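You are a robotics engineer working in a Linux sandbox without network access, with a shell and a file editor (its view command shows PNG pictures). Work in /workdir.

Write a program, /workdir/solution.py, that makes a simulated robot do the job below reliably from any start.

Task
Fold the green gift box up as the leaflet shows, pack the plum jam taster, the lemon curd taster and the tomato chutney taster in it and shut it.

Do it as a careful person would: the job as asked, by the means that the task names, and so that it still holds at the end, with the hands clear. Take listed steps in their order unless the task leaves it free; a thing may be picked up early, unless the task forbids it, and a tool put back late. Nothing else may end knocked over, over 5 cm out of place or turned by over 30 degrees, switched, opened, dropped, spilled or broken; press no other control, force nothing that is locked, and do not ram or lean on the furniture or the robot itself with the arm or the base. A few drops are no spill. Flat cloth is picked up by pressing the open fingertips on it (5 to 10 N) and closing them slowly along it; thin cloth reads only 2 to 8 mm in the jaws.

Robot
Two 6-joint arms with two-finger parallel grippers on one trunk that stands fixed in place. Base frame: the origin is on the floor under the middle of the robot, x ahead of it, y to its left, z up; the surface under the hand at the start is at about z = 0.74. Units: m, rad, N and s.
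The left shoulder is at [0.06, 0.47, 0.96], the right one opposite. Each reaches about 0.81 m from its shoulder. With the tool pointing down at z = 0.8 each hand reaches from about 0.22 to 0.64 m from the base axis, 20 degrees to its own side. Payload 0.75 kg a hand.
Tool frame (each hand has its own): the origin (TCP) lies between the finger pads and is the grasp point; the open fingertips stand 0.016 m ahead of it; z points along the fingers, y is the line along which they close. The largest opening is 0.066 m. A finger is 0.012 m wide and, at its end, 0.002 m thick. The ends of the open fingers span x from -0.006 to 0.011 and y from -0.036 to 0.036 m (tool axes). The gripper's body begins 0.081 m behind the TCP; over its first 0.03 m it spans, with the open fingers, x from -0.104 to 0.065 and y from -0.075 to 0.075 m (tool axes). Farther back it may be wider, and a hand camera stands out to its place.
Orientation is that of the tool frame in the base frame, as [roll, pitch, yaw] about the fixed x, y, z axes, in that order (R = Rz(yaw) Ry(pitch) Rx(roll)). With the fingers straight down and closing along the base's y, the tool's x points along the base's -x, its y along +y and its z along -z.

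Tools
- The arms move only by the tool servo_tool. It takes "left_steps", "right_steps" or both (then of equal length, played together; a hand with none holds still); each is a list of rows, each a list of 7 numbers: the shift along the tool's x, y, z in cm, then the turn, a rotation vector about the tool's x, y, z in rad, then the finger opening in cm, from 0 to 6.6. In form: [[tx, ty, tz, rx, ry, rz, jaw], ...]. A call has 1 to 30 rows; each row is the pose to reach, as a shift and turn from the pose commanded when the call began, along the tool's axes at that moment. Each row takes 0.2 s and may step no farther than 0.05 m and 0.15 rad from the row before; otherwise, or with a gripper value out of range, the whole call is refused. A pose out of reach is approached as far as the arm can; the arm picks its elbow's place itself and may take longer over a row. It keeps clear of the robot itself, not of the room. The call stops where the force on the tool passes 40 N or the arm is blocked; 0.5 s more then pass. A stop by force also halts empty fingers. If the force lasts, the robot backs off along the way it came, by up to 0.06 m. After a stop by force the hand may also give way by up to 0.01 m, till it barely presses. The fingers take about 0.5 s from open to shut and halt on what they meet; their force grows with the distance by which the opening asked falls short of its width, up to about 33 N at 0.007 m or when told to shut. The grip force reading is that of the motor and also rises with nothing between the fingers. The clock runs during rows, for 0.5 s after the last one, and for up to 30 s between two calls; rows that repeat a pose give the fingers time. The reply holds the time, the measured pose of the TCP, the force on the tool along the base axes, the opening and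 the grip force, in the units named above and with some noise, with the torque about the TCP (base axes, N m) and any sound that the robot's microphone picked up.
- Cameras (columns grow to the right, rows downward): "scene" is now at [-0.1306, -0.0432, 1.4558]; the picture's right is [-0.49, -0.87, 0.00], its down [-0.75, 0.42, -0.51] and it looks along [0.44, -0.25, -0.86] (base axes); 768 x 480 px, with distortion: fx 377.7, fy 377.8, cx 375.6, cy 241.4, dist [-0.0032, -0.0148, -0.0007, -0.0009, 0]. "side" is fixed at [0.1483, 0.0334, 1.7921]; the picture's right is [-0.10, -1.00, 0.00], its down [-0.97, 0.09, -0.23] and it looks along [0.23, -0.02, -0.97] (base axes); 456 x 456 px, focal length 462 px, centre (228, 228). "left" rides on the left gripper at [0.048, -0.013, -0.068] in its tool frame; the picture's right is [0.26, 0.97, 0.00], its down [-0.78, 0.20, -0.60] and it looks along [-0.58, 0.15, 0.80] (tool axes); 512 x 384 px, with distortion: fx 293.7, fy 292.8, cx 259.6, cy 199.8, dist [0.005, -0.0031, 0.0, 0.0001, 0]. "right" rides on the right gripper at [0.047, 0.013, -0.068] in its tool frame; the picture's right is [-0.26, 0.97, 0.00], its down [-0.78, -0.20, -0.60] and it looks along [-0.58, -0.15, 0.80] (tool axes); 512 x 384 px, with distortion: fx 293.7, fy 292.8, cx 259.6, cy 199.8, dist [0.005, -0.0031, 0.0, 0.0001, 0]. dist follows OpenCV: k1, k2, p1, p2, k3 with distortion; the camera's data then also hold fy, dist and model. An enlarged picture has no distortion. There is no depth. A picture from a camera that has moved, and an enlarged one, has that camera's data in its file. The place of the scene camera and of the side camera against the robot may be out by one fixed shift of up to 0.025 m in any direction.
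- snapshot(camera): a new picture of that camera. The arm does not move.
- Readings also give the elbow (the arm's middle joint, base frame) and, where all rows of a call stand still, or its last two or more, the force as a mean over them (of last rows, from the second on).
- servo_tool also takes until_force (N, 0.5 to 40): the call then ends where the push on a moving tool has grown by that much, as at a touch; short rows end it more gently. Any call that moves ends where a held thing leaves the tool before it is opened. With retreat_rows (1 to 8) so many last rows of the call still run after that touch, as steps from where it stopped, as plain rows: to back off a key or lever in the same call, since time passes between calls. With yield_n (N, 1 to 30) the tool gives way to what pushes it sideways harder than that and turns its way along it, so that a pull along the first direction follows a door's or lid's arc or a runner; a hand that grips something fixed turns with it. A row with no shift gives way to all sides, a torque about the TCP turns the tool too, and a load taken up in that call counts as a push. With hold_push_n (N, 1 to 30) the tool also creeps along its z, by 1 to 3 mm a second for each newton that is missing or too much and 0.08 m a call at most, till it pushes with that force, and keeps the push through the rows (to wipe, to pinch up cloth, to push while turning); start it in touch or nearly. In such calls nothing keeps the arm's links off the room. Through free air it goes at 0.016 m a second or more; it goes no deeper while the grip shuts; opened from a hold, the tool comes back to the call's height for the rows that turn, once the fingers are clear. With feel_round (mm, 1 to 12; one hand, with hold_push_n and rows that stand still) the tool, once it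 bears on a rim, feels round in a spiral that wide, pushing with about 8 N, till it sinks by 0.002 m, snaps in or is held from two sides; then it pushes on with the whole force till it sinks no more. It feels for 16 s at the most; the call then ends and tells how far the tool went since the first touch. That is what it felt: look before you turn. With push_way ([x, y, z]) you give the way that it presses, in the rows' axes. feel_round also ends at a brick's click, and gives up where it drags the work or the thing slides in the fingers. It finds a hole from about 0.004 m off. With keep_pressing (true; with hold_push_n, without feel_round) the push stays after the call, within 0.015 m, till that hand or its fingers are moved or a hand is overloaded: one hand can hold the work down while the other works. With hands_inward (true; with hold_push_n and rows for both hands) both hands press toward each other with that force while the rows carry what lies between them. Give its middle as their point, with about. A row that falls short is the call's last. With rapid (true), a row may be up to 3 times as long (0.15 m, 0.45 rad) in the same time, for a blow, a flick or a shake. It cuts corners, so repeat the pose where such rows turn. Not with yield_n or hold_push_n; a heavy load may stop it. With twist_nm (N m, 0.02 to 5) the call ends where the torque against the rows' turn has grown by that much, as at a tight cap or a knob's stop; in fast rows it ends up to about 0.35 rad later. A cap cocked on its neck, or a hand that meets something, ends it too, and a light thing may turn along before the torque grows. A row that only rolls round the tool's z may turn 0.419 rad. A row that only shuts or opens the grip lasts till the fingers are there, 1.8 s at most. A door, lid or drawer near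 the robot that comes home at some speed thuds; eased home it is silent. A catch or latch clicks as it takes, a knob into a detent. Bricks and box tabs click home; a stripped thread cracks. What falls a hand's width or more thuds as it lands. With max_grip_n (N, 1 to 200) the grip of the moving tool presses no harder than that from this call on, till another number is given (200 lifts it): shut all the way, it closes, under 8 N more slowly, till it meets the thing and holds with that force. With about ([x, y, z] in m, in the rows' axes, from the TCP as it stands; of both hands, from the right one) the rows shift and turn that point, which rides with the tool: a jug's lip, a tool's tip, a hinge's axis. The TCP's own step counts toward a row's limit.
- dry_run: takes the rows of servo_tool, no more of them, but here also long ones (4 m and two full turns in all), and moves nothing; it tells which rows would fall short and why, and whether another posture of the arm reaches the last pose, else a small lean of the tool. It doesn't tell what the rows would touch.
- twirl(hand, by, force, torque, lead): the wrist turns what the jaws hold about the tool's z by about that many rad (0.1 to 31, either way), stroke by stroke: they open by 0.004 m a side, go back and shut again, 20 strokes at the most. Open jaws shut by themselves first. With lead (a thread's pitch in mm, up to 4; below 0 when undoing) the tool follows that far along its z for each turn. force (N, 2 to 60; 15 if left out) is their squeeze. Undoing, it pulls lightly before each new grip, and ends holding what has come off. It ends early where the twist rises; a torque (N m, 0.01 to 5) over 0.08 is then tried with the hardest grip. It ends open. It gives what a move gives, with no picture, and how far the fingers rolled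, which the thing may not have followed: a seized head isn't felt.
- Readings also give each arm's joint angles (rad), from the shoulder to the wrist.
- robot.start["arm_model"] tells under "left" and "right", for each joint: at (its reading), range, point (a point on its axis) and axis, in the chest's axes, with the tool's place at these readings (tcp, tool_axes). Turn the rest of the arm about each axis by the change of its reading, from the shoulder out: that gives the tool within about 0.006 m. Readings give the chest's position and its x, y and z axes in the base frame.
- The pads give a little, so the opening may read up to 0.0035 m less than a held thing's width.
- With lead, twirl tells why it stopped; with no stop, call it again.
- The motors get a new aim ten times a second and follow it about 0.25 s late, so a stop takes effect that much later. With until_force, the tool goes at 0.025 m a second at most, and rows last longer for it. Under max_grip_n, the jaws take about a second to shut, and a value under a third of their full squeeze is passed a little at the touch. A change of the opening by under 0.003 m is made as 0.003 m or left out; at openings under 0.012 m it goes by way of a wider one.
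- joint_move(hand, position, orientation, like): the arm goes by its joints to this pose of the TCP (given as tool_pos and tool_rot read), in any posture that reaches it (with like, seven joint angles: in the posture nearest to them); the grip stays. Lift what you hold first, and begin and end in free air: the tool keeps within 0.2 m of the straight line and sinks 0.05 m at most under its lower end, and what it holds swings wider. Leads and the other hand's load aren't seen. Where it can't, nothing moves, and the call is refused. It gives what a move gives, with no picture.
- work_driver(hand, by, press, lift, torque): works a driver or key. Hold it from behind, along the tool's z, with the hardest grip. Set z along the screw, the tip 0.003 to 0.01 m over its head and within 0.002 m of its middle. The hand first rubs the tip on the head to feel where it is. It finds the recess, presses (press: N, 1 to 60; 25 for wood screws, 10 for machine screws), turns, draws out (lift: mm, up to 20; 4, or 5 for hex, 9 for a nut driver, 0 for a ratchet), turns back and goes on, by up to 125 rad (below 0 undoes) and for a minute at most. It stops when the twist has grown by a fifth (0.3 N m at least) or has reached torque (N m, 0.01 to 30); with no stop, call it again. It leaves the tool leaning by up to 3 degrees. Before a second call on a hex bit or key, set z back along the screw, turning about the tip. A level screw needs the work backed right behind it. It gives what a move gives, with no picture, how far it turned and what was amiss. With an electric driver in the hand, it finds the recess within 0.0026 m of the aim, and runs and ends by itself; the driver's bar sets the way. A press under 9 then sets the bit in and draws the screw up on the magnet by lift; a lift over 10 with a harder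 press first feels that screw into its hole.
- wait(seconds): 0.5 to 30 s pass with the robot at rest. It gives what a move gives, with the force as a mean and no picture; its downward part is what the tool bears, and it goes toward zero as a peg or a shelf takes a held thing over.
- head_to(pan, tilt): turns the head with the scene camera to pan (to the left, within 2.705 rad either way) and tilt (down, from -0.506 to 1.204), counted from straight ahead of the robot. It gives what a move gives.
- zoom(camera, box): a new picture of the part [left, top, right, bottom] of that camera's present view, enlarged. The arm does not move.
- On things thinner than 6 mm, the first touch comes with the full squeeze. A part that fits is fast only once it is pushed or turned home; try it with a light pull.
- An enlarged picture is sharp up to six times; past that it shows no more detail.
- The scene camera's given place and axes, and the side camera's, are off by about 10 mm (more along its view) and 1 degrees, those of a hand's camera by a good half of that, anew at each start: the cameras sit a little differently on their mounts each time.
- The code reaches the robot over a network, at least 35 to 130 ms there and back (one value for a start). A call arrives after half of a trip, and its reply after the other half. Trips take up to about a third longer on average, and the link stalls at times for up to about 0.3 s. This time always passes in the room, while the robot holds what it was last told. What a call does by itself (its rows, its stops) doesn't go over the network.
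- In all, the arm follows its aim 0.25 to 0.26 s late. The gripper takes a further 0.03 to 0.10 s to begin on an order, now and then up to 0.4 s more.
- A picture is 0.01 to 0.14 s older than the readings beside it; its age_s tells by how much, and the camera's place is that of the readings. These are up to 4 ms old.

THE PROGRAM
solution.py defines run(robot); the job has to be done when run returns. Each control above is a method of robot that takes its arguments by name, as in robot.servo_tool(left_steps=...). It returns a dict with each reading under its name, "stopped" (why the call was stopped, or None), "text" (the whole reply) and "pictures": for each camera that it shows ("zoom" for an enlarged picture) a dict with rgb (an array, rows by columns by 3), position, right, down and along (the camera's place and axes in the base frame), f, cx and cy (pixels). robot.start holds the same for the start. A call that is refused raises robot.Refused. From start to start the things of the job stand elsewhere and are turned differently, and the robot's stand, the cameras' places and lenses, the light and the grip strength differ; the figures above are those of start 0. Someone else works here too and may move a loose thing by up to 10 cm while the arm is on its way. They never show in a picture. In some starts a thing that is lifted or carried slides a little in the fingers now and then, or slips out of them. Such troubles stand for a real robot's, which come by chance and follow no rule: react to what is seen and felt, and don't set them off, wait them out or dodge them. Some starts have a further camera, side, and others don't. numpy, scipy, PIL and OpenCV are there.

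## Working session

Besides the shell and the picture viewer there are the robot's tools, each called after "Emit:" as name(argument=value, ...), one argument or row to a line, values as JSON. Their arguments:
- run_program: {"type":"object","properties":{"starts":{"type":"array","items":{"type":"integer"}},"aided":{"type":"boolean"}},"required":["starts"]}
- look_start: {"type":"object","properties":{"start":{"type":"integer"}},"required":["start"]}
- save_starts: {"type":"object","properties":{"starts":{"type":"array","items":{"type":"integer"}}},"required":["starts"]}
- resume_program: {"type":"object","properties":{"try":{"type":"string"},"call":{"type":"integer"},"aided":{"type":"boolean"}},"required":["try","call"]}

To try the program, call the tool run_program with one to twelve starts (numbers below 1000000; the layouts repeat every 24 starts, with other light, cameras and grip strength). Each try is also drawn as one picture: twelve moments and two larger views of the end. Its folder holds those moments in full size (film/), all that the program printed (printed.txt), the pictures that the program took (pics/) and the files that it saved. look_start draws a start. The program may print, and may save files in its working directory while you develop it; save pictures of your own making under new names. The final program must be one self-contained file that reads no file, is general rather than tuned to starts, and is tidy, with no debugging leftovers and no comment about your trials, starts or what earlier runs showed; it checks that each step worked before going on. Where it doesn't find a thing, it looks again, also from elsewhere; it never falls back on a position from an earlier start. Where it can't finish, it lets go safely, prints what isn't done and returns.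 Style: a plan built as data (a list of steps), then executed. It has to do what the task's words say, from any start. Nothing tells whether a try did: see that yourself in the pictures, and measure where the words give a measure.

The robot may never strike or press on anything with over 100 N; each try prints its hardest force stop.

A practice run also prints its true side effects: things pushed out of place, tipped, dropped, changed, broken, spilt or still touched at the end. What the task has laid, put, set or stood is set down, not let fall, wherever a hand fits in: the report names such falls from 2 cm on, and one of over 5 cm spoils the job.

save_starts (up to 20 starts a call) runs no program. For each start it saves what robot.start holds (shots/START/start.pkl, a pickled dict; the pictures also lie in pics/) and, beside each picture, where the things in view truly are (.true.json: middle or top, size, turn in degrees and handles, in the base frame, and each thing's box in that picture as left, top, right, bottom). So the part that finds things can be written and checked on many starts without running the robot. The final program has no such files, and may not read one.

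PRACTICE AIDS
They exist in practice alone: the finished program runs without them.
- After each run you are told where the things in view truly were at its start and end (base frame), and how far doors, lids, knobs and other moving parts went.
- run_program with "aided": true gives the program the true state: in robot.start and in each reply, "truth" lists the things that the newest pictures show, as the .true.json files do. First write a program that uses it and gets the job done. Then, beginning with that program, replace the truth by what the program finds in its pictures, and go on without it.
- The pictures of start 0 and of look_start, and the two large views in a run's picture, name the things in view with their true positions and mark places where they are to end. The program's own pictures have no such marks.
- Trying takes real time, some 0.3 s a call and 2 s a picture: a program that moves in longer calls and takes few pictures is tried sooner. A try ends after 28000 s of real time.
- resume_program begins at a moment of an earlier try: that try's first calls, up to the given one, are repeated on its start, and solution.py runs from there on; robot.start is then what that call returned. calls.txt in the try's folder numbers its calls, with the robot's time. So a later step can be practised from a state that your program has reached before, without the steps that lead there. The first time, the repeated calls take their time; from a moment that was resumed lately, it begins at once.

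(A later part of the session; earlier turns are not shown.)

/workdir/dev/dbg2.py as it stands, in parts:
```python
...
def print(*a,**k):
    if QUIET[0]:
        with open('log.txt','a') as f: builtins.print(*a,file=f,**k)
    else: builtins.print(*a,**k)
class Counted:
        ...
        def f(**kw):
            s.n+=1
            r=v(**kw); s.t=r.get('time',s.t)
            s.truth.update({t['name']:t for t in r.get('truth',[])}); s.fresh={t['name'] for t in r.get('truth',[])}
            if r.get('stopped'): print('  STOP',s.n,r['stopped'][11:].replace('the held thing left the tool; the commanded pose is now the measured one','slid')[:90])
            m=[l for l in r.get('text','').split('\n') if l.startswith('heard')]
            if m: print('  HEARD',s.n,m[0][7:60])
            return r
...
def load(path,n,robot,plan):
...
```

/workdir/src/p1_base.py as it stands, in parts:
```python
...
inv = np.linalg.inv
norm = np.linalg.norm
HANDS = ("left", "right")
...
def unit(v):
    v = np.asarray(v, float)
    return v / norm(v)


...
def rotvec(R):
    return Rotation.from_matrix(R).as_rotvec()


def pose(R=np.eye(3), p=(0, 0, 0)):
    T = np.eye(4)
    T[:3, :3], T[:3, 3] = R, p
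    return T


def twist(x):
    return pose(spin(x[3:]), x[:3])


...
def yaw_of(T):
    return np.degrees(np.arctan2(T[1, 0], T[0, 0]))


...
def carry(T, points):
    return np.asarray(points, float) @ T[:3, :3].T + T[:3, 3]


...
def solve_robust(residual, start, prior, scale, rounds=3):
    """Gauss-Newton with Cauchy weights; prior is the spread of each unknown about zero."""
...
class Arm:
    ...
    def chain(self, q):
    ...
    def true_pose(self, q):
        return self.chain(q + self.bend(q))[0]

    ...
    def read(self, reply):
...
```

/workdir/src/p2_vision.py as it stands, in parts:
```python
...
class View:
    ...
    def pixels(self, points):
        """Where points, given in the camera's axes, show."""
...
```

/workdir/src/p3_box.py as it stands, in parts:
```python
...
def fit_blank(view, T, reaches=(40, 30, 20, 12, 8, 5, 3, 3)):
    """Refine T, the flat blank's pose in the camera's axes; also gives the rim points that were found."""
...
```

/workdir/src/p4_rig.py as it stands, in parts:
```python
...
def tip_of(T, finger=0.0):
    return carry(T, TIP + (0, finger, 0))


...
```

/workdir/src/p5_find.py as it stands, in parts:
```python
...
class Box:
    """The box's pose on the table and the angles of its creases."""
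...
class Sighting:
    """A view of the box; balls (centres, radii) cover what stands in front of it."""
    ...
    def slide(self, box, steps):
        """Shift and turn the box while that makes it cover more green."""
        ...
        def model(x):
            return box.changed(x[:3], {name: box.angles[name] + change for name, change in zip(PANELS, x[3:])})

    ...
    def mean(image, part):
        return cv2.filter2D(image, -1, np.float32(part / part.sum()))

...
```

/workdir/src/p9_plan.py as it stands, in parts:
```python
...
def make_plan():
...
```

```bash
cd /workdir && cat src/p9_plan.py dev/dbg2.py dev/off2.py; cat dev/t42.py; cat dev/lg.sh dev/tr.sh
```

```text
# ---------------------------------------------------------------- the plan

class Step:
    """An action, with where the box stands and how it is held for it. It is done when the creases in gives
    together fall short of their usual angles by less than slack, and check, if there is one, agrees."""

    def __init__(self, text, action, arguments=(), station=None, hold=None, gives=None, slack=12, check=None):
        self.text, self.action, self.arguments = text, action, arguments
        self.station, self.hold = station, hold
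        self.gives, self.slack, self.check = gives or {}, slack, check
        self.failures = 0

    def has_result(self, job):
        short = sum(usual - job.box.angles[name] for name, usual in self.gives.items())
        return short < self.slack and (self.check is None or self.check(job, self.arguments[0]))

    def perform(self, job):
        job.attempt = self.failures
        if self.station:
            self.station.bring(job)
            job.take_hold(self.hold)
        self.action(job, *self.arguments)
        if self.gives:
            job.clear_view(self.gives)
            job.survey(self.gives)
        if not self.has_result(job):
            found = [f"the {name} crease stands at {job.box.angles[name]:.0f} degrees" for name in self.gives]
            raise Failed(", ".join(found) or "it is not where it should be")


def ear_step(hand, wall, station, hold):
    return Step(f"fold the {hand} {wall} ear in", fold_ear, (hand, wall), station, hold, {f"{hand} {wall} ear": 88}, 14)


def side_wall_steps(hand, station, hold, rolling_station, rolling_hold):
    outer, top, inner = (f"{hand} {part}" for part in ("outer", "top", "inner"))
    return [
        Step(f"lift the rim of the {hand} side wall", lift_rim, (hand, side_edge(SIDE[hand]), 62, 3), station, hold,
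             {inner: 12, top: 10, outer: 0}, 11),
        Step(f"raise the {hand} side wall", raise_side_wall, (hand,), station, hold, {outer: 48}, 18),
        Step(f"roll the {hand} side wall in", roll_side_wall, (hand,), rolling_station, rolling_hold,
             {outer: 90, top: 90, inner: 90}, 40, is_locked),
    ]


def pack_step(name, place, tilt, station):
    return Step(f"pack the {name}", pack_jar, (name, place, tilt), station, check=is_packed)


def make_plan():
    for_back = Station(340, 225, 0, play=(-80, 0))
    for_front = Station(375, 225, 0)
    for_right_ears = Station(345, 225, -13, play=(0, 48), aims=[
        side_edge(RIGHT).behind(66), *for_hand("right", on_side_wall, [(0, 20, 14, 42, 0, 0, gap) for gap in (0, 24)]),
        *for_hand("right", at_ear, [("back", 76, 70, 44, 22, True), ("back", 76, 60, 106, -40, True)])])
    for_sides = Station(335, 120, 0)
    for_jars = Station(345, 105, 40)
    for_lid = Station(340, 100, 0)
    back_pin = Pin("right", (12, -50), 42, 52, 60)
    front_pin = Pin("right", (28, -70), 48, 84, 16, shove=-3)
    left_pin = Pin("left", (-5, 30), 25, 90, 40)
    inner_pin = Pin("right", (-10, -25), 18, 70, 6, roll=165, height=190)
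    right_grip = FrontHold("right")
    return [
        Step("find the blank", find_box),
        Step("calibrate the arms on the blank", calibrate_on_blank),
        Step("slide the blank into place and calibrate there", calibrate_on_blank, (), for_back),
        Step("lift the left back ear", lift_rim, ("left", Edge((85, 90), V, 51.5, 1), 46, 1), for_back, back_pin,
             {"left back ear": 19, "back": 0}, 10),
        Step("raise the back wall", raise_back_wall, (), for_back, back_pin, {"back": 73}, 9),
        Step("raise the front wall", raise_front_wall, (), for_front, front_pin, {"front": 87}, 13),
        ear_step("left", "front", for_front, front_pin),
        ear_step("left", "back", for_front, front_pin),
        ear_step("right", "front", for_right_ears, left_pin),
        ear_step("right", "back", for_right_ears, left_pin),
        *side_wall_steps("right", for_right_ears, left_pin, for_sides, LidHold()),
        *side_wall_steps("left", for_sides, inner_pin, for_sides, inner_pin),
        pack_step("plum jam", (24, 0), 27, for_jars),
        pack_step("lemon curd", (-15, 31), 17, for_jars),
        pack_step("tomato chutney", (-15, -31), 17, for_jars),
        Step("fold the flap", fold_flap, (), for_lid, right_grip, {"flap": 78}, 10),
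        Step("fold the left wing", fold_wing, ("left",), for_lid, right_grip, {"left wing": 98}),
        Step("fold the right wing", fold_wing, ("right",), for_lid, FrontHold("left"), {"right wing": 98}),
        Step("shut the lid", shut_lid, (), for_lid, TopHold(), {"lid": 90}, 6),
        Step("take the hands away", Job.release),
    ]


def recover(job, plan, index):
    """After a failed step: clear the hands, see how things stand and give the step to go on with."""
    job.back_off()
    if plan[index].station is None:
        return index
    before, step = plan[index - 1:index + 1]
    job.survey({name: job.box.angles[name] for name in before.gives if name not in job.fixed()} | step.gives)
    if not before.has_result(job):
        return index - 1
    return index + bool(step.gives and step.has_result(job))


def execute(job, plan, attempts=4):
    """Do the steps in turn, each till it has worked; gives those that are left undone."""
    index, troubles = 0, (Failed, job.rig.robot.Refused)
    while index < len(plan) and plan[index].failures < attempts:
        try:
            plan[index].perform(job)
            index += 1
        except troubles as trouble:
            print(f"Could not {plan[index].text}: {trouble}.")
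            plan[index].failures += 1
            try:
                index = recover(job, plan, index)
            except troubles as further:
                print(f"Could not recover: {further}.")
    return plan[index:]


def run(robot):
    undone = execute(Job(robot), make_plan())
    print("Not done: " + "; ".join(step.text for step in undone) if undone else "The box is packed and shut.")


# ======================= dev layer
import pickle, sys, time, traceback
np.set_printoptions(linewidth=200, suppress=True, precision=1)
def short(n): return ''.join(w[0] for w in n.split()[3:])
NAMES={'fw':'front','bw':'back','l':'lid','tf':'flap'}
for _s in('left','right'): NAMES.update({_s[0]+'fe':_s+' front ear',_s[0]+'be':_s+' back ear',_s[0]+'ow':_s+' outer',_s[0]+'wt':_s+' top',_s[0]+'iw':_s+' inner',_s[0]+'lw':_s+' wing'})
ABBR={v:k for k,v in NAMES.items()}
import builtins
QUIET=[False]
def print(*a,**k):
    if QUIET[0]:
        with open('log.txt','a') as f: builtins.print(*a,file=f,**k)
    else: builtins.print(*a,**k)
class Counted:
    def __init__(s,robot,n=0): s.__dict__.update(robot=robot,n=n,truth={},t=0,fresh=set())
    def __getattr__(s,k):
        v=getattr(s.robot,k)
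        if k in('start','Refused'): return v
        def f(**kw):
            s.n+=1
            r=v(**kw); s.t=r.get('time',s.t)
            s.truth.update({t['name']:t for t in r.get('truth',[])}); s.fresh={t['name'] for t in r.get('truth',[])}
            if r.get('stopped'): print('  STOP',s.n,r['stopped'][11:].replace('the held thing left the tool; the commanded pose is now the measured one','slid')[:90])
            m=[l for l in r.get('text','').split('\n') if l.startswith('heard')]
            if m: print('  HEARD',s.n,m[0][7:60])
            return r
        return f
def true_box(c):
    b=c.truth.get('green gift box')
    return None if b is None else flat_pose(b['centre'][0]*1000,b['centre'][1]*1000,b['yaw']+90)
def true_angles(c): return {NAMES[short(n)]:t['now'] for n,t in c.truth.items() if 'now' in t and n in c.fresh and short(n) in NAMES}
def true_jars(c): return {n[:-7]:np.array(t['centre'])*1000 for n,t in c.truth.items() if n.endswith(' taster') and 'goal' not in n}
class _P(pickle.Pickler):
    def persistent_id(s,o):
        if isinstance(o,Counted): return ('robot',)
        if isinstance(o,type) and globals().get(o.__name__) is o: return ('cls',o.__name__)
        if id(o) in _SHARED: return ('shared',_SHARED[id(o)])
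        return None
_SHARED={}
def share(plan):
    for i,st in enumerate(plan):
        for a in('station','hold'):
            if getattr(st,a) is not None: _SHARED.setdefault(id(getattr(st,a)),(st.text,a))
def save(job,text):
    c=job.rig.robot; keep=job.blank_views
    if len(job.blanks)>1: job.blank_views=[]
    with open(f'ck{c.n}.pkl','wb') as f: _P(f).dump((job,text))
    job.blank_views=keep
def load(path,n,robot,plan):
    c=Counted(robot,n)
    class U_(pickle.Unpickler):
        def persistent_load(s,p):
            if p[0]=='shared': return getattr([st for st in plan if st.text==p[1][0]][0],p[1][1])
            return c if p[0]=='robot' else globals()[p[1]]
    job,text=U_(open(f'/workdir/runs/{path}/ck{n}.pkl','rb')).load()
    if robot is not None and 'left_tool_pos' in robot.start: job.rig.note(robot.start)
    return job,text
_fit=Sighting.fit
def _fit2(self,box,doubtful):
    out=_fit(self,box,doubtful); _fit2.last=(self,box,list(doubtful),out); return out
Sighting.fit=_fit2
_survey=Job.survey
def _survey2(job,likely=None):
    c=job.rig.robot; n0=c.n; doubtful=list(likely or ())
    try: _survey(job,likely)
    finally:
        sg,guess,dbt,(box,sup)=_fit2.last; T=true_box(c); ta=true_angles(c); v=sg.view
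        if T is not None:
            e=(inv(T)@box.pose)[:2,3]; ey=(yaw_of(box.pose)-yaw_of(T)+180)%360-180
            bad={k:a for k,a in ta.items() if k in doubtful or abs(a-box.angles[k])>8}|{k:np.nan for k in doubtful if k not in ta}
            line=f"  s{c.n} {np.round(box.pose[:2,3]).astype(int)} {yaw_of(box.pose):.0f} err{np.round(e).astype(int)}{ey:.0f} q{sup:.2f} "+' '.join(f'{ABBR[k]}={box.angles[k]:.0f}/{a:.0f}' for k,a in bad.items())+(f" tilt{c.truth['green gift box']['tilt']}" if c.truth['green gift box']['tilt']>1 else '')
            if c.n-n0>1 or bad or norm(e)>3 or abs(ey)>1.5 or sup<0.55: print(line)
        with open(f'sv{c.n}.pkl','wb') as f: pickle.dump(dict(rgb=v.rgb,pose=v.pose,focal=v.focal,centre=v.centre,guess=(guess.pose,guess.angles),fit=(box.pose,box.angles),doubtful=dbt,T=T,true=ta,balls=job.rig.balls(),support=sup),f)
Job.survey=_survey2
_perform=Step.perform
STOP_AT=None
class Halt(BaseException): pass
def _perform2(step,job):
    c=job.rig.robot
    save(job,step.text)
    if step.text==STOP_AT: raise Halt()
    print(f'#{c.n} t{c.t:.0f} {step.text}'+(f' (try {step.failures+1})' if step.failures else ''))
    try: _perform(step,job)
    except (Failed,c.Refused) as e:
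        print('  FAILED',c.n,[f'{t.name}:{t.lineno}' for t in traceback.extract_tb(e.__traceback__)][2:])
        raise
    if step.action is pack_jar or step.action is calibrate_on_blank:
        tj=true_jars(c); print('  jars',{k[0]:(np.round(v[:2]).astype(int).tolist(),np.round(v[:2]-tj[k][:2]).astype(int).tolist() if k in tj else None) for k,v in job.jars.items()})
Step.perform=_perform2
_cal=calibrate
def calibrate(arms,views,blanks):
    se,B=_cal(arms,views,blanks); T=true_box(_C[0])
    print('  cal',[len(v.rim[0]) for v in views[-1]],*(() if T is None else ((inv(T)@B)[:3,3],round(yaw_of(B)-yaw_of(T),1))))
    return se,B
_choose=Station.choose
def _choose2(st,job):
    T=_choose(st,job); d=T[:2,3]-(st.x,st.y)
    if norm(d)>1 and job.station is not st: print('  station shift',d)
    return T
Station.choose=_choose2
_C=[None]
def start(robot,resume=None,stop=None,attempts=4):
    global STOP_AT
    QUIET[0]=True; STOP_AT=stop; plan=make_plan(); share(plan)
    if resume:
        t0=float(re.search(r'time: ([\d.]+)',robot.start['text'])[1]) if 'time' not in robot.start else robot.start['time']
        when=lambda r: [float(l.split()[1]) for l in open(f'/workdir/runs/{r[0]}/calls.txt') if l.split()[0]==str(r[1])][0]
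        pick=min(resume,key=lambda r: abs(when(r)-t0)); STOP_AT=pick[2] if len(pick)>2 else stop
        job,text=load(*pick[:2],robot,plan); plan=plan[[s.text for s in plan].index(text):]
    else: job=Job(Counted(robot))
    _C[0]=job.rig.robot; _J[0]=job
    try: undone=execute(job,plan,attempts)
    except Halt: print('halted',job.rig.robot.n); return job
    QUIET[0]=False; print('UNDONE' if undone else 'DONE',job.rig.robot.n,job.rig.robot.t,undone[0].text if undone else '')
    return job
_note=Rig.note; _last={}
def _note2(rig,reply):
    _note(rig,reply); c=rig.robot
    if not isinstance(c,Counted) or not QUIET[0] or _J[0] is None or _J[0].box is None: return reply
    fr=[f for f in traceback.extract_stack()[:-1] if f.name not in('send','command','relax','move','follow','play','place','firm','settle','swing','go_round','travel','approach','park','dwell','clear_view','fold_over')][-1]
    B=_J[0].box.pose; R=B[:3,:3].T; T=true_box(c); I=lambda v: ','.join(f'{x:.0f}' for x in v)
    out=f'{c.n} {fr.name}:{fr.lineno}'
    for h,a in rig.arms.items():
        if np.abs(a.q-PARKED).max()<0.1: continue
        p=tip_of(inv(B)@a.goal); key=(h,'g')
        if key in _last and norm(_last[key]-tip_of(a.goal))<0.01 and _J[0].hold is not None and _J[0].hold.hand==h: out+=f' {h[0].upper()}|F{norm(a.force):.0f} m{I(R@rig.miss(h))}'
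        else: out+=f' {h[0].upper()}[{I(p)}] m{",".join(f"{x:.1f}" for x in R@rig.miss(h))} p{I(R@a.push)} F{I(R@a.force)} w{a.width:.0f}'
        _last[key]=tip_of(a.goal)
    if T is not None:
        b=c.truth['green gift box']; out+=f" box{I(carry(inv(B),np.array(b['centre'])*1000))},{(yaw_of(T)-yaw_of(B)+180)%360-180:.0f}"+(f" t{b['tilt']}" if b['tilt'] else '')
    for k,v in true_angles(c).items():
        if abs(v-_last.get(k,0))>1.5: out+=f' {ABBR[k]}={v:.0f}'; _last[k]=v
    with open('trace.txt','a') as f: f.write(out+'\n')
    return reply
Rig.note=_note2
_J=[None]
import pickle,json,sys,os,glob
exec(''.join(open(f).read() for f in sorted(glob.glob('/workdir/src/p[1-9]*.py'))))
np.set_printoptions(linewidth=200, suppress=True, precision=1)
S=lambda k: pickle.load(open(f'/workdir/shots/{k}/start.pkl','rb'))
def TR(k):
    o={}
    for c in('scene','side','left','right'):
        try:
            for t in json.load(open(f'/workdir/shots/{k}/pics/000_{c}.true.json'))['things']: o[t['name']]=t
        except FileNotFoundError: pass
    return o
exec(open('/workdir/dev/off2.py').read())
exec(open('/workdir/dev/dbg2.py').read())
calibrate=_cal
import copy
np.set_printoptions(precision=1)
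def cal2(arms,views,blanks,sig=50,spread=None):
    spread = np.r_[[0.015] * 6, 1e-6, 0.0007, 0.002, 0.006, 0.006, 0.01] if spread is None else spread
    prior = np.r_[spread, spread, [15] * 3, [0.02] * 3, np.tile([sig, sig, min(sig,1.0), sig/500], len(blanks))]
    def unpack(x):
        places = [B @ twist([*e[:3], 0, 0, e[3]]) for B, e in zip(blanks, x[30:].reshape(-1, 4))]
        return dict(zip(HANDS, x[:24].reshape(2, 2, 6))), twist(x[24:30]), places
    def residual(x,split=False):
        errors, scene_error, places = unpack(x); parts = []
        for place, view in ((place, view) for place, own in zip(places, views) for view in own):
            if view.hand:
                arm, (offset, droop) = arms[view.hand], errors[view.hand]
                camera = arm.chain(view.q + offset + droop * view.load)[0] @ arm.mount
            else: camera = view.given @ scene_error
            points, found, normal = view.rim
            parts.append(np.sum((view.pixels(carry(inv(camera) @ place, points)) - found) * normal, 1) / 6)
        return parts if split else np.concatenate(parts)
    x = np.zeros(len(prior))
    for scale in (10, 3, 1, 0.5): x, sd = solve_robust(residual, x, prior, scale)
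    errors, se, places = unpack(x); A=copy.deepcopy(arms)
    for h,(o,d) in errors.items(): A[h].offset,A[h].droop=o,d
    return A,places[-1],np.array([6*np.sqrt(np.mean(p**2)) for p in residual(x,True)]),sd[30:34],se
if __name__=='__main__':
  for run,n,sv in(('093_start1',45,43),('093_start15',51,49),('093_start4',44,42),('093_start8',43,41),('093_start22',44,42),('093_start19',44,42)):
    plan=make_plan(); job,_=load(run,n,None,plan); T=pickle.load(open(f'runs/{run}/sv{sv}.pkl','rb'))['T']; arms=job.rig.arms
    A,B,r,sd,se=cal2(arms,job.blank_views,job.blanks); A2,B2,r2,_,se2=cal2(arms,job.blank_views,[T],0.3)
    print(run,'err',(inv(T)@B)[:3,3],'sd',sd[:3],'\n  rms',r,'\n  true',r2)
    for h in HANDS:
        v=[v for v in job.blank_views[0] if v.hand==h][0]; nom=inv(v.read_pose)@v.given; D=inv(nom)@arms[h].mount
        print('  ',h,'mount',D[:3,3],np.degrees(rotvec(D[:3,:3])),'off',np.degrees(A[h].offset),np.degrees(A2[h].offset),1000*A2[h].droop)
#!/bin/bash
# lg.sh run [from call] : compact log
f=/workdir/runs/$1/log.txt
awk -v from=${2:-0} '/^#/{n=substr($1,2)+0} n>=from' $f | grep -v '^  s[0-9]* .*q[0-9.]* $' | grep -v "FAILED [0-9]* \[\]" | sed 's/\/nan//g; s/ degrees//g; s/ crease stands at//g; s/^Could not [^:]*:/  ->/; s/^#\([0-9]*\) t[0-9]* /#\1 /; s/^  s\([0-9]*\) \[[^]]*\] [-0-9]* /  s\1 /; s/ the / /g' | cut -c1-130
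#!/bin/bash
awk -v a=$2 -v b=$3 '$1>=a && $1<=b' /workdir/runs/$1/trace.txt | sed 's/^\([0-9]*\) \([a-z_]\{1,8\}\)[a-z_]*:[0-9]*/\1 \2/; s/ p0,0,0//g; s/-0\([, ]\)/0\1/g' | cut -c1-${4:-140}
```

```bash
cd /workdir && cat dev/e54.py; ls runs/094_start1 | head -20; cat runs/094_start1/printed.txt | tail -5; nproc; free -g
```

```text
def start(robot,*a,**k):
    robot=Counted(robot); job=Job(robot); rig=job.rig; _C[0]=robot; QUIET[0]=True
    find_box(job); calibrate_on_blank(job); Station(340,225,0,play=(-80,0)).bring(job); calibrate_on_blank(job)
    rng=np.random.default_rng(1); B=job.box.pose; extra=[]
    for hand,arm in rig.arms.items():
        n=0
        for _ in range(4000):
            tip=carry(B,(rng.uniform(-110,120),rng.uniform(-200,200),rng.uniform(50,130)))
            p=toward(rng.uniform(0,75),-90*SIDE[hand]+rng.uniform(-100,100)*(1 if rng.random()<.7 else 1.8)); T=hand_pose(tip,p,spin(p*rng.uniform(-np.pi,np.pi))@np.cross(UP,p))
            c,r=hand_balls(T,66)
            if (c[:,2]-r).min()<TABLE+35 or (from_mount(c)-r).min()<15 or (c[:,0]+r).max()>545: continue
            cam=carry(inv(T@arm.mount),carry(B,BLANK_RIM[0])); ins=(cam[:,2]>60)&(np.abs(cam[:,0])<0.8*cam[:,2])&(np.abs(cam[:,1])<0.6*cam[:,2])
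            if ins.sum()<150: continue
            try: rig.travel(hand,[T]); rig.move({hand:[Aim(T,(66,50,30,66)[n%4])]*2},free=True)
            except (Failed,robot.Refused): continue
            v=rig.look(hand); v.slip=arm.slip.copy(); extra.append(v); n+=1
            if n==22: break
        rig.park(hand)
    job.survey(); T=true_box(robot)
    for v in extra+sum(job.blank_views,[]): v.smooth=v.green=v.bright=None
    with open('data.pkl','wb') as f: _P(f).dump(((job,extra,T),''))
calls.txt
data.pkl
film
film.png
log.txt
pics
printed.txt
solution.py
sv103.pkl
sv104.pkl
sv140.pkl
sv307.pkl
sv43.pkl
sv49.pkl
sv7.pkl
sv77.pkl
sv81.pkl
2
               total        used        free      shared  buff/cache   available
Mem:               3           0           3           0           0           3
Swap:              0           0           0
```

```bash
cd /workdir && cat > dev/t43.py <<'EOF'
exec(open('/workdir/dev/off2.py').read())
exec(open('/workdir/dev/dbg2.py').read())
calibrate=_cal
import copy
def rebuild(v):
    v.smooth = smooth = cv2.GaussianBlur(v.rgb.astype(np.float32), (0, 0), 0.8)
    v.green = (smooth[..., 1] - smooth[..., 0]) / (smooth.sum(-1) + 40); v.bright = smooth.max(-1)
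def ld(run):
    plan=make_plan(); c=Counted(None,0)
    class U_(pickle.Unpickler):
        def persistent_load(s,p):
            if p[0]=='shared': return None
            return c if p[0]=='robot' else globals()[p[1]]
    (job,extra,T),_=U_(open(f'/workdir/runs/{run}/data.pkl','rb')).load()
    for v in extra+sum(job.blank_views,[]): rebuild(v)
    return job,extra,T
if __name__=='__main__':
  for run in('094_start1','094_start15'):
    job,extra,T=ld(run); B=job.blanks[-1]; print(run,(inv(T)@B)[:3,3],yaw_of(B)-yaw_of(T))
    for v in extra:
        arm=job.rig.arms[v.hand]; v.pose=arm.true_pose(v.q)@arm.mount
        guess=Sighting(v).slide(Box(B),(16,8,4)); M,v.rim=fit_blank(v,inv(v.pose)@guess.pose); v.M=M
        tool=inv(M)@inv(arm.mount); mod=inv(B)@arm.true_pose(v.q)
        print(v.hand[0],len(v.rim[0]),'tip',np.round(tip_of(mod)),'err',tip_of(tool)-tip_of(mod),'rot',np.degrees(rotvec(tool[:3,:3]@mod[:3,:3].T)),'q',v.q)
    for v in extra+sum(job.blank_views,[]): v.smooth=v.green=v.bright=None
    with open(f'/tmp/{run}.pkl','wb') as f: pickle.dump((job.rig.arms,job.blank_views,job.blanks,extra,T),f)
EOF
python3 dev/t43.py 2>&1 | cut -c1-130
```

```text
094_start1 [10.2 -5.4  0.8] -0.5350277327738338
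l 194 tip [-45.  -7. 130.] err [ 0.1  0.3 -1.4] rot [ 0.4 -0.1 -0. ] q [ 0.8  0.3  2.9  0.1 -1.1  1.4]
l 251 tip [-75. 188.  90.] err [ 0.2 -0.9  0.3] rot [ 0.1 -0.1  0.2] q [ 0.2 -0.2  2.6  0.1  0.7 -1.4]
l 89 tip [ 80.  74. 112.] err [-1.1  0.2  0.7] rot [-0.3 -0.2  0.1] q [0.4 0.2 2.1 0.  0.7 2.5]
l 153 tip [ 86. 145. 120.] err [-2.3 -0.4 -0.6] rot [-0.2 -0.4  0.1] q [ 0.   0.5  1.6 -2.7 -1.4 -0.3]
l 195 tip [-23.  90. 100.] err [-0.3  0.   0.2] rot [ 0.1 -0.2 -0. ] q [ 0.7 -0.1  2.7 -1.1  0.3 -0.5]
l 141 tip [-91.  -5.  66.] err [0.2 0.9 0. ] rot [-0.2  0.   0.1] q [0.8 0.1 2.3 0.2 0.7 0.4]
l 187 tip [-64. 196. 109.] err [ 0.5 -0.4  0.7] rot [ 0.2 -0.   0.1] q [-0.2 -0.3  2.7  0.7  0.8 -1.1]
l 174 tip [ 31. 123. 100.] err [-0.7 -0.7  1.2] rot [0.2 0.  0.1] q [ 0.3 -0.   2.5  0.6  0.4 -0.6]
l 192 tip [ 30. 143. 109.] err [-1.8 -0.1 -0.8] rot [ 0.2 -0.1 -0.1] q [ 0.1  0.6  1.6  0.3  1.8 -1.3]
l 160 tip [-68.  72.  93.] err [0.1 0.3 0.2] rot [-0.3  0.1  0. ] q [ 0.8 -0.1  2.4 -0.3  0.7  0.9]
l 112 tip [-90. 186. 110.] err [ 0.6 -0.7  0.6] rot [0.3 0.4 0.2] q [ 0.1  0.   2.3  0.2  1.3 -1.8]
l 134 tip [110.  60.  99.] err [-0.9  0.4  0.3] rot [0.1 0.1 0. ] q [ 0.4  0.5  1.6  0.   1.2 -0.5]
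l 113 tip [ 117. -200.   78.] err [-3.3  4.   0.1] rot [-0.2 -0.1 -0.1] q [0.8 1.  0.7 0.  1.4 2.4]
l 141 tip [-47. 166.  90.] err [-0.5 -1.1 -0.7] rot [ 0.1 -0.1 -0.1] q [ 0.2  0.2  2.2  0.2  1.2 -1.9]
l 96 tip [102.  66.  63.] err [-1.4  0.2  0.3] rot [ 0.3  0.1 -0.1] q [ 0.1  0.5  1.8  0.7  1.1 -1.3]
l 152 tip [-44. 179. 126.] err [-1.8 -0.6 -1.5] rot [ 0.1 -0.3 -0.1] q [ 0.1  0.4  1.9  0.2  1.7 -1.2]
l 174 tip [-36.  18.  81.] err [-0.5 -0.6 -0.3] rot [ 0.2 -0.1  0.2] q [ 1.   0.1  2.3 -0.8  0.7  1. ]
l 148 tip [ 38.  25. 119.] err [-0.8  1.2 -0.4] rot [ 0.   0.  -0.1] q [ 0.5  0.4  1.7  0.2  1.3 -0.2]
l 145 tip [ 56. 123.  71.] err [-0.6  0.1  1.3] rot [ 0.3 -0.1  0. ] q [ 0.8  0.3  2.5 -1.6  0.8  0. ]
l 187 tip [  97. -162.   79.] err [-2.   2.   0.9] rot [-0.2  0.1 -0.1] q [ 0.9  0.6  1.6 -0.7  0.7  2.8]
l 141 tip [-9. 40. 88.] err [0.7 1.1 2.1] rot [ 0.2 -0.2 -0.1] q [ 0.5  0.   2.5 -2.1 -0.1  1.1]
l 120 tip [15. -0. 66.] err [-0.7 -0.3 -0.1] rot [ 0.4 -0.1  0.3] q [ 0.8  0.2  2.3 -1.3  0.4  1.7]
r 162 tip [ 109. -168.   74.] err [-1.   0.   1.2] rot [-0.3  0.  -0.1] q [ 1.2  1.1  0.8 -1.   1.1 -1.2]
r 162 tip [-100. -148.  115.] err [-0.3  1.2  0.6] rot [-0.2 -0.3 -0.1] q [ 1.5  0.6  1.6 -1.   0.7 -0.7]
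r 155 tip [  76. -146.   84.] err [-1.5  0.7  0.8] rot [ 0.1  0.1 -0.1] q [ 0.8  0.8  1.5 -1.3 -0.5 -1.6]
r 171 tip [ 80. -83.  73.] err [-1.3  0.6 -0.2] rot [-0.1 -0.   0.1] q [ 0.9  1.1  0.7 -2.3 -0.8  0.2]
r 202 tip [ -65. -105.  107.] err [-0.5  0.7 -0.1] rot [-0.3 -0.  -0. ] q [1.2 1.  0.5 0.2 1.4 0.2]
r 173 tip [   2. -128.  112.] err [-1.  -0.3  1.4] rot [-0.3 -0.  -0.1] q [ 0.8  0.9  1.3  1.4  1.  -0.8]
r 121 tip [   9. -185.   65.] err [-1.3  0.7  0.4] rot [ 0.  -0.2 -0. ] q [ 1.   1.   0.7  0.   1.4 -1.7]
r 133 tip [-44. -68.  70.] err [0.6 0.3 1.2] rot [-0.4 -0.   0.1] q [ 1.3  1.1  0.5 -0.1  1.2 -0.6]
r 164 tip [  80. -169.   79.] err [-1.3  0.3  0.4] rot [-0.3  0.1 -0.1] q [0.9 0.9 1.  0.5 0.9 0.5]
r 225 tip [  96. -185.   71.] err [-1.4 -0.3  1.2] rot [-0.2 -0.1 -0.3] q [ 0.9  0.7  1.5  0.8  0.1 -1.7]
r 174 tip [-84.  24.  99.] err [0.5 0.4 0.8] rot [-0.5  0.  -0.2] q [ 1.2  1.1  1.   1.5  0.4 -0.4]
r 170 tip [ -89. -176.   53.] err [0.2 0.4 1. ] rot [ 0.1  0.3 -0.1] q [ 1.2  0.8  1.2 -0.1  1.   1.2]
r 163 tip [-24. -91. 104.] err [0.2 0.  0.5] rot [-0.1  0.2 -0.1] q [ 1.2  1.   0.7 -0.2  1.2  1.6]
r 183 tip [ -81. -190.  103.] err [0.2 0.4 0.2] rot [ 0.   0.2 -0.1] q [ 1.2  0.7  1.1 -0.1  1.3  0.9]
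r 152 tip [ 11. -44. 100.] err [0.3 0.2 0.2] rot [-0.3  0.1 -0.2] q [ 1.3  1.1  0.6 -0.7  0.9  1.4]
r 222 tip [  74. -191.   66.] err [-1.2  0.3  1.3] rot [-0.3  0.  -0.2] q [ 1.2  0.8  1.3 -1.1  0.7  0.4]
r 152 tip [ -85. -186.  100.] err [-0.6  1.8  0.2] rot [0.1 0.1 0. ] q [ 0.9  0.7  1.5 -2.1 -1.   1.8]
r 149 tip [  21. -116.   99.] err [-0.7  0.4  0.4] rot [-0.1 -0.   0. ] q [ 1.1  1.   0.6 -0.1  1.2 -1.3]
r 169 tip [  60. -111.  122.] err [-0.9 -0.1  0.9] rot [-0.3 -0.1  0.1] q [ 1.3  1.   0.9 -1.   0.9 -1.2]
r 203 tip [ -66. -112.  102.] err [ 0.2  0.5 -0.1] rot [-0.2 -0.  -0. ] q [ 1.3  0.9  0.7 -0.2  1.3  0.6]
r 139 tip [ -11. -172.   57.] err [-1.4  0.7  0.6] rot [-0.  -0.1 -0.3] q [ 1.   0.8  1.2  0.3  0.9 -1.6]
r 134 tip [   1. -177.  112.] err [-1.3  0.8  1.5] rot [-0.2  0.1 -0.2] q [ 1.2  0.6  1.3 -0.5  0.8  1.4]
094_start15 [-5.6 -0.1 -0.1] 0.46535822291065365
l 193 tip [-45.  -6. 129.] err [-0.8  1.2 -3.9] rot [ 0.7 -0.1  0.1] q [ 0.9  0.3  2.9  0.  -1.3  1.4]
l 256 tip [-73. 188.  91.] err [-1.1 -0.6  0. ] rot [ 0.2 -0.2  0.1] q [ 0.2 -0.2  2.6  0.1  0.6 -1.4]
l 79 tip [ 78.  74. 112.] err [-1.3 -0.3  0.5] rot [-0.1 -0.5  0.1] q [ 0.5  0.2  2.1 -0.   0.6  2.5]
l 161 tip [ 87. 146. 121.] err [-2.1  0.3 -0.4] rot [-0.3 -0.9  0. ] q [ 0.1  0.5  1.6 -2.8 -1.5 -0.2]
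l 184 tip [-24.  90. 101.] err [-1.3  0.2 -1. ] rot [ 0.4 -0.5  0.1] q [ 0.8 -0.2  2.7 -1.2  0.3 -0.5]
l 140 tip [-92.  -5.  68.] err [-0.1  1.5 -1.5] rot [ 0.1 -0.2 -0.1] q [0.9 0.1 2.3 0.2 0.5 0.4]
l 142 tip [ 28. 122.  99.] err [-1.5 -0.2  0.4] rot [ 0.4 -0.2  0.1] q [ 0.3 -0.   2.5  0.5  0.3 -0.6]
l 202 tip [ 30. 144. 110.] err [-2.3  0.2 -1.9] rot [-0.3 -0.4  0.1] q [ 0.2  0.6  1.6  0.2  1.7 -1.3]
l 183 tip [-65.  69.  97.] err [-0.5 -0.5 -0.4] rot [ 0.2 -0.1  0.1] q [ 0.8 -0.1  2.4 -0.3  0.6  0.9]
l 145 tip [-90. 187. 109.] err [-1.4 -1.7 -2.7] rot [-0.2 -0.3 -0. ] q [ 0.1  0.   2.3  0.1  1.2 -1.8]
l 112 tip [18. 23. 91.] err [ 0.2  1.6 -0.3] rot [ 0.  -0.2 -0.3] q [ 0.5  0.1  2.4  1.   0.3 -1.3]
l 133 tip [108.  58.  98.] err [-0.9  0.4  1. ] rot [ 0.1 -0.2  0.2] q [ 0.5  0.5  1.6 -0.   1.1 -0.4]
l 118 tip [ 116. -199.   80.] err [-2.1  3.1  1.5] rot [-0.4 -0.6 -0.1] q [ 0.9  0.9  0.8 -0.   1.3  2.5]
l 146 tip [-47. 166.  91.] err [-1.8 -1.4 -2.7] rot [-0.3 -0.4 -0. ] q [ 0.2  0.2  2.2  0.2  1.1 -1.9]
l 102 tip [102.  66.  63.] err [-1.4  0.3  0.8] rot [ 0.2 -0.3  0. ] q [ 0.2  0.5  1.8  0.7  1.  -1.3]
l 154 tip [-44. 179. 127.] err [-3.2 -0.9 -2.8] rot [-0.3 -0.8  0. ] q [ 0.1  0.4  1.9  0.1  1.6 -1.2]
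l 174 tip [-36.  18.  81.] err [-0.5 -0.3 -1.2] rot [ 0.6 -0.4  0.1] q [ 1.   0.1  2.4 -0.8  0.6  1. ]
l 142 tip [ 38.  26. 120.] err [-0.4  0.6 -0.7] rot [-0.1 -0.4 -0.1] q [ 0.5  0.4  1.7  0.1  1.2 -0.2]
l 142 tip [ 55. 123.  71.] err [-2.6  0.1 -0.1] rot [ 0.6 -0.3  0.1] q [ 0.8  0.3  2.5 -1.7  0.7  0. ]
l 191 tip [  98. -162.   81.] err [-0.9  2.   1.4] rot [-0.2 -0.4 -0.2] q [ 1.   0.6  1.6  2.3 -0.6 -0.3]
l 139 tip [-11.  40.  89.] err [-0.   1.9 -0.4] rot [ 0.2 -0.2 -0.3] q [ 0.6 -0.   2.5  1.   0.2 -2. ]
l 113 tip [16. -1. 67.] err [-0.9 -0.5 -1.3] rot [ 0.4 -0.3  0.1] q [ 0.9  0.2  2.4  1.8 -0.3 -1.4]
r 125 tip [ 110. -167.   76.] err [-0.8 -0.1  2.8] rot [-0.3 -0.5 -0.5] q [ 1.2  1.1  0.9 -1.   1.1 -1.1]
r 127 tip [-102. -147.  111.] err [ 0.  -0.1 -1.4] rot [-0.4 -0.6 -0.4] q [ 1.5  0.6  1.6 -1.   0.7 -0.7]
r 135 tip [  76. -145.   88.] err [1.  0.5 0.4] rot [-0.3 -0.4 -0.4] q [ 0.8  0.8  1.5 -1.2 -0.5 -1.7]
r 157 tip [ 80. -83.  70.] err [-0.9  0.9  1.7] rot [ 0.3 -0.4 -0.3] q [ 0.9  1.1  0.8 -2.3 -0.8  0.1]
r 193 tip [ -67. -102.  112.] err [-0.9  0.7  0.7] rot [ 0.  -0.4 -0.1] q [1.2 1.  0.6 0.2 1.4 0.2]
r 138 tip [  -1. -125.  119.] err [ 2.5 -0.7  1. ] rot [ 0.3 -0.1  0.2] q [ 0.8  0.8  1.3  1.5  0.9 -0.8]
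r 63 tip [   8. -191.   61.] err [-1.4  0.4  0.8] rot [ 0.  -0.5 -0.4] q [ 1.1  1.   0.8  0.1  1.4 -1.6]
r 159 tip [-42. -65.  84.] err [-0.3 -0.8 -0.8] rot [-0.3 -0.4 -0. ] q [ 1.3  1.1  0.5 -0.1  1.2 -0.6]
r 142 tip [  80. -169.   79.] err [-1.   1.4  2.5] rot [-0.2 -0.2 -0.1] q [0.9 0.9 1.1 0.5 0.9 0.5]
r 207 tip [  97. -186.   75.] err [ 0.2 -0.8  1.7] rot [-0.2 -0.4 -0.4] q [ 0.9  0.7  1.6 -1.7 -0.   0.9]
r 119 tip [-83.  25.  98.] err [ 1.8 -0.1 -0.4] rot [ 0.  -0.6 -0.6] q [ 1.2  1.1  0.9 -1.6 -0.4  2.8]
r 128 tip [ -92. -177.   53.] err [ 0.3 -0.   0.3] rot [ 0.   0.1 -0.1] q [ 1.3  0.8  1.2 -0.1  1.   1.2]
r 169 tip [  78. -167.   81.] err [-2.7  1.   2.5] rot [ 0.2 -0.5 -0.1] q [ 0.8  1.1  0.6  0.6  1.3 -2.7]
r 152 tip [-25. -90. 104.] err [-0.7 -0.3 -0.3] rot [-0.3 -0.4 -0.1] q [ 1.2  1.   0.7 -0.2  1.1  1.7]
r 134 tip [ -82. -187.   99.] err [-0.4  0.5 -0.1] rot [-0.1 -0.1 -0.2] q [ 1.2  0.7  1.1 -0.   1.3  0.9]
r 164 tip [ 11. -41. 107.] err [ 0.4 -0.   0.1] rot [-0.4 -0.5 -0.5] q [ 1.3  1.1  0.6 -0.7  0.9  1.4]
r 207 tip [  73. -191.   66.] err [-0.   0.   1.4] rot [-0.4 -0.5 -0.4] q [ 1.2  0.8  1.4 -1.1  0.7  0.4]
r 119 tip [ -85. -186.  103.] err [2.1 2.  0.5] rot [-0.1 -0.2 -0.3] q [ 0.9  0.6  1.6 -2.  -0.9  1.7]
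r 133 tip [  16. -116.   99.] err [-1.3  0.4 -0.1] rot [-0.1 -0.4 -0.2] q [ 1.1  1.   0.7 -0.1  1.1 -1.3]
r 151 tip [  58. -111.  116.] err [-0.3 -0.2  1.1] rot [-0.5 -0.4 -0.4] q [ 1.3  0.9  1.  -1.   0.9 -1.2]
r 165 tip [ -66. -111.  102.] err [-0.4 -0.2 -1. ] rot [-0.3 -0.3 -0.1] q [ 1.3  1.   0.7 -0.2  1.3  0.6]
r 133 tip [ -10. -171.   61.] err [-1.   1.   0.5] rot [-0.2 -0.4 -0.2] q [ 1.   0.8  1.2  0.3  0.9 -1.6]
```

```bash
cd /workdir && cat > dev/t44.py <<'EOF'
exec(open('/workdir/dev/off2.py').read())
exec(open('/workdir/dev/dbg2.py').read())
import copy
def fit(arms,views,blanks,model,sig=50):
    """model: dict name->prior array per hand"""
    keys=list(model); per=np.concatenate([model[k] for k in keys]); n=len(per); cuts=np.cumsum([len(model[k]) for k in keys])[:-1]
    prior=np.r_[per,per,np.tile([50,50,1.0,0.1],len(blanks))]
    if sig<10: prior[-4:]=[sig,sig,sig,sig/500]
    def unpack(x):
        return {h:dict(zip(keys,np.split(x[i*n:(i+1)*n],cuts))) for i,h in enumerate(HANDS)},[B@twist([*e[:3],0,0,e[3]]) for B,e in zip(blanks,x[2*n:].reshape(-1,4))]
    def tool(P,v):
        p=P[v.hand]; arm=arms[v.hand]; q=v.q+p['off']+p['droop']*v.load
        if 'gain' in p: q=q+p['gain']*(v.q-np.array([0.6,0.5,1.5,0,0.8,0]))
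        if 'back' in p: q=q+p['back']*np.tanh(v.load/0.05)
        if 'slip' in p: q=q+p['slip']*getattr(v,'slip',0)
        if 'sin' in p: q=q+p['sin']*np.sin(v.q)+p['cos']*np.cos(v.q)
        T=arm.chain(q)[0]
        if 'base' in p: T=pose(p=arm.points[0])@twist(p['base'])@pose(p=-arm.points[0])@T
        if 'link' in p:
            _,_,pts=arm.chain(q); T=pose(p=p['link'][0]*unit(pts[2]-pts[1])+p['link'][1]*unit(pts[4]-pts[2]))@T
        return T
    def cam(P,v):
        p=P[v.hand]; return tool(P,v)@(twist(p['mount']) if 'mount' in p else np.eye(4))@arms[v.hand].mount
    def res(P,place,v):
        points,found,normal=v.rim; px=v.pixels(carry(inv(cam(P,v))@place,points))
        if 'f' in P[v.hand]: f=P[v.hand]['f']; px=v.centre+(px-v.centre)*(1+f[0])+f[1:]
        return np.sum((px-found)*normal,1)
    def residual(x):
        P,places=unpack(x)
        return np.concatenate([res(P,pl,v)[::3]/3.5 for pl,own in zip(places,views) for v in own])
    x=np.zeros(len(prior))
    for scale in(10,3,1,0.5): x,sd=solve_robust(residual,x,prior,scale,2)
    P,places=unpack(x)
    return P,places,res,tool,cam
base=dict(off=[0.015]*6,droop=[1e-6,0.0007,0.002,0.006,0.006,0.01])
wide=dict(off=[0.02,0.02,0.02,.05,.05,.05],droop=[1e-6,0.002,0.004,0.02,0.02,0.02])
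models={'base':base,'wide':wide,'mount':wide|dict(mount=[3,3,3,.01,.01,.01]),'back':wide|dict(back=[1e-6]+[0.01]*5),'slip':wide|dict(slip=[0.01]*6),'gain':wide|dict(gain=[0.01]*6),
 'sin':wide|dict(sin=[.01]*6,cos=[.01]*6),'basef':wide|dict(base=[3,3,3,.01,.01,.01]),'link':wide|dict(link=[3,3]),'f':wide|dict(f=[.01,3,3])}
if __name__=='__main__':
  np.set_printoptions(precision=1)
  for run in sys.argv[1:]:
    arms,bv,blanks,extra,T=pickle.load(open(f'/tmp/{run}.pkl','rb')); std=[[v for v in own if v.hand] for own in bv]
    for name,m in models.items():
        P,places,res,tool,cam=fit(arms,[std[0],std[1]+extra],blanks,m)
        r=[np.sqrt(np.mean(res(P,places[-1],v)**2)) for v in extra]
        e=np.array([tip_of(inv(v.M)@inv(cam(P,v))@tool(P,v))-tip_of(inv(places[-1])@tool(P,v)) for v in extra])
        print(run[4:],name,'frame',(inv(T)@places[-1])[:3,3],'px %.2f %.2f'%(np.mean(r[:22]),np.mean(r[22:])),'tip rms',np.sqrt((e**2).mean(0)),[ (P[h][name.rstrip('f') or 'f']*(1 if name in('mount','link','f') else 1000)) for h in HANDS if name not in('base','wide')],flush=True)
EOF
(python3 dev/t44.py 094_start1 > /tmp/a.txt 2>&1 & python3 dev/t44.py 094_start15 > /tmp/b.txt 2>&1; wait); cat /tmp/a.txt /tmp/b.txt | sed 's/array//g; s/  */ /g' | cut -c1-220
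```

```text
start1 base frame [10.5 -6.4 0.7] px 0.98 0.61 tip rms [0.8 0.9 0.8] []
start1 wide frame [10.5 -6.3 0.7] px 0.98 0.61 tip rms [0.8 0.9 0.8] []
start1 mount frame [11.1 -6.4 0.9] px 0.91 0.51 tip rms [0.7 0.8 0.8] [([-0.6, -0. , 0.3, -0. , 0. , -0. ]), ([-0.6, 0.1, 0.2, 0. , 0. , -0. ])]
start1 back frame [10.6 -6.4 0.8] px 0.93 0.57 tip rms [0.8 0.9 0.8] [([ 0. , -1. , 0.2, -0.2, -1.5, 1.5]), ([ 0. , -0.6, 0.1, -0.8, 2. , -0.2])]
start1 slip frame [10.3 -6.3 0.8] px 0.95 0.59 tip rms [0.8 0.9 0.8] [([-0.1, -0.4, -0.2, 0.2, -0.4, -0.8]), ([-0.3, -0.4, 0.4, 0.3, 0.3, 0.8])]
start1 gain frame [10.9 -6.3 0.3] px 0.68 0.51 tip rms [0.6 0.7 0.7] [([-4.3, 1.4, -8.8, -0.6, -4.6, -1. ]), ([-4.6, -0.3, -2.4, -0. , -0.9, -0.1])]
start1 sin frame [11.1 -6.6 0.4] px 0.65 0.49 tip rms [0.5 0.6 0.7] [([-5.7, 2.9, -2.2, 1.8, -5.5, -2.4]), ([-1.2, -3.7, -2.3, -1.6, -1. , -0.1])]
start1 basef frame [10.5 -5.6 0.5] px 0.92 0.51 tip rms [0.8 0.8 0.8] [([ -454.9, -1051. , -528.2, 1.6, -1.1, -2.5]), ([ 520.9, 1089.7, 1151.7, 7. , -2.9, -2.7])]
start1 link frame [ 9.9 -5.6 -0.1] px 0.72 0.63 tip rms [0.6 0.7 0.7] [([-2.8, -2.4]), ([ 0.5, -0.5])]
start1 f frame [11.1 -6.4 0.6] px 0.92 0.56 tip rms [0.8 1. 0.7] [([ 0. , -0.3, -0.1]), ([0. , 0.3, 0.1])]
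start15 base frame [-5.1 -0.5 0.6] px 0.94 1.01 tip rms [1.3 1. 1.1] []
start15 wide frame [-5.1 -0.5 0.7] px 0.94 1.01 tip rms [1.3 1. 1.1] []
start15 mount frame [-4.6 -0.6 0.5] px 0.89 0.95 tip rms [1.2 1. 1. ] [([-0.4, 0.1, 0.7, -0. , 0. , 0. ]), ([ 0.1, -0.6, -0.3, -0. , -0. , -0. ])]
start15 back frame [-5.1 -0.5 0.6] px 0.93 0.99 tip rms [1.3 1.1 1.1] [([ 0. , -2.8, 1.9, 1.3, -1. , -1.1]), ([ 0. , 0.5, -0.7, 1.8, 0.6, 0.4])]
start15 slip frame [-4.9 -0.3 0.7] px 0.93 0.91 tip rms [1.3 1. 1. ] [([-0. , 0.4, 0.3, 0.3, 0.5, 0.3]), ([-0. , 0.6, 0.6, 0.8, -1.3, -2.4])]
start15 gain frame [-4.4 -0.7 0.1] px 0.78 0.95 tip rms [1.2 0.8 1. ] [([-4.1, -0.1, -7.1, -0.3, -4.4, 0.1]), ([-2.7, -9.6, -2.9, 0.4, -3.2, 0.7])]
start15 sin frame [-4.2 -0.9 0.3] px 0.81 0.90 tip rms [1.2 0.8 1. ] [([-10. , 0.1, 0.4, -0.1, -4.7, 0.3]), ([-9.6, 0.6, -4.8, 0.6, -2.9, 0.8])]
start15 basef frame [-2.8 -1.4 -0.2] px 0.74 0.59 tip rms [0.9 1. 0.8] [([ 519.4, -852.9, -1565. , -1.4, -11.8, 4.2]), ([-476.4, 879.4, 956.7, 2.4, -14.6, 1. ])]
start15 link frame [-5.4 0.6 -0. ] px 0.73 1.01 tip rms [1.2 0.9 1. ] [([-2.5, -2.2]), ([0.4, 1. ])]
start15 f frame [-4.7 -0.5 0.6] px 0.90 0.98 tip rms [1.2 1.1 1.2] [([ 0. , -0.6, 0.3]), ([-0. , 0.4, -0.3])]
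```

```bash
cd /workdir && cat > dev/t45.py <<'EOF'
exec(open('/workdir/dev/t44.py').read().split("if __name__")[0])
np.set_printoptions(precision=2)
for run in('094_start1','094_start15'):
    arms,bv,blanks,extra,T=pickle.load(open(f'/tmp/{run}.pkl','rb'))
    for h in HANDS:
        a=arms[h]; d=np.array([a.chain(v.q)[0][:3,3]-v.read_pose[:3,3] for v in extra if v.hand==h]); _,_,p=a.chain(a.zero)
        print(run,h,'fk-read rms',np.sqrt((d**2).mean(0)),'links',norm(np.diff(p,axis=0),axis=1),norm(a.home[:3,3]-p[-1]),p[0])
for k in(0,1,15):
    s=S(k); print(k,s['chest position'],s['chest axes']); 
print(s['arm_model']['left'])
EOF
python3 dev/t45.py
```

```text
094_start1 left fk-read rms [0.19 0.16 0.16] links [ 48.   305.85 199.93 100.05 104.73] 95.02594382588356 [ 60.  469.9 912. ]
094_start1 right fk-read rms [0.16 0.17 0.17] links [ 48.1  305.82 200.06  99.89 104.72] 95.02231316906571 [  60.  -470.1  911.9]
094_start15 left fk-read rms [0.16 0.16 0.15] links [ 48.1  305.92 199.92 100.03 104.74] 95.03420436874282 [ 59.9 470.  911.8]
094_start15 right fk-read rms [0.23 0.19 0.21] links [ 48.   305.86 200.01 100.03 104.72] 95.01115723955793 [  59.9 -470.   911.9]
0 [0.0001, -0.0001, 0.96] [[1.0, 0.0, 0.0], [0.0, 1.0, 0.0], [0.0, 0.0, 1.0]]
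1 [-0.0, -0.0001, 0.96] [[1.0, -0.0002, 0.0], [0.0002, 1.0, 0.0], [0.0, 0.0, 1.0]]
15 [-0.0001, -0.0, 0.9599] [[1.0, 0.0, 0.0], [0.0, 1.0, 0.0], [0.0, 0.0, 1.0]]
{'at': [1.15471, 0.83549, 0.0, 0.65502, 0.00192, 1.67779, 1.14895], 'range': [[-3.05433, 3.05433], [-1.81514, 1.22173], [0.0, 0.0], [0.03491, 3.10669], [-3.05433, 3.05433], [-1.8326, 2.19911], [-3.05433, 3.05433]], 'point': [[0.06, 0.47, -0.0481], [0.06, 0.47, 0.0], [0.06, 0.47, 0.0], [0.1661, 0.2299, 0.1571], [0.2466, 0.0476, 0.1731], [0.2869, -0.0436, 0.1811], [0.2856, -0.0411, 0.0764]], 'axis': [[0.0, 0.0, -1.0], [0.9147, 0.4042, 0.0], [0.0, 0.0, 0.0], [0.9147, 0.4042, 0.0], [-0.4029, 0.9117, -0.0801], [0.9147, 0.404, -0.002], [0.0126, -0.0237, 0.9996]], 'slides': [False, False, False, False, False, False, False], 'tcp': [0.2845, -0.0388, -0.0186], 'tool_axes': [[-0.9999, 0.005, 0.012], [0.0052, 0.9997, 0.0236], [-0.0118, 0.0237, -0.9997]]}
```

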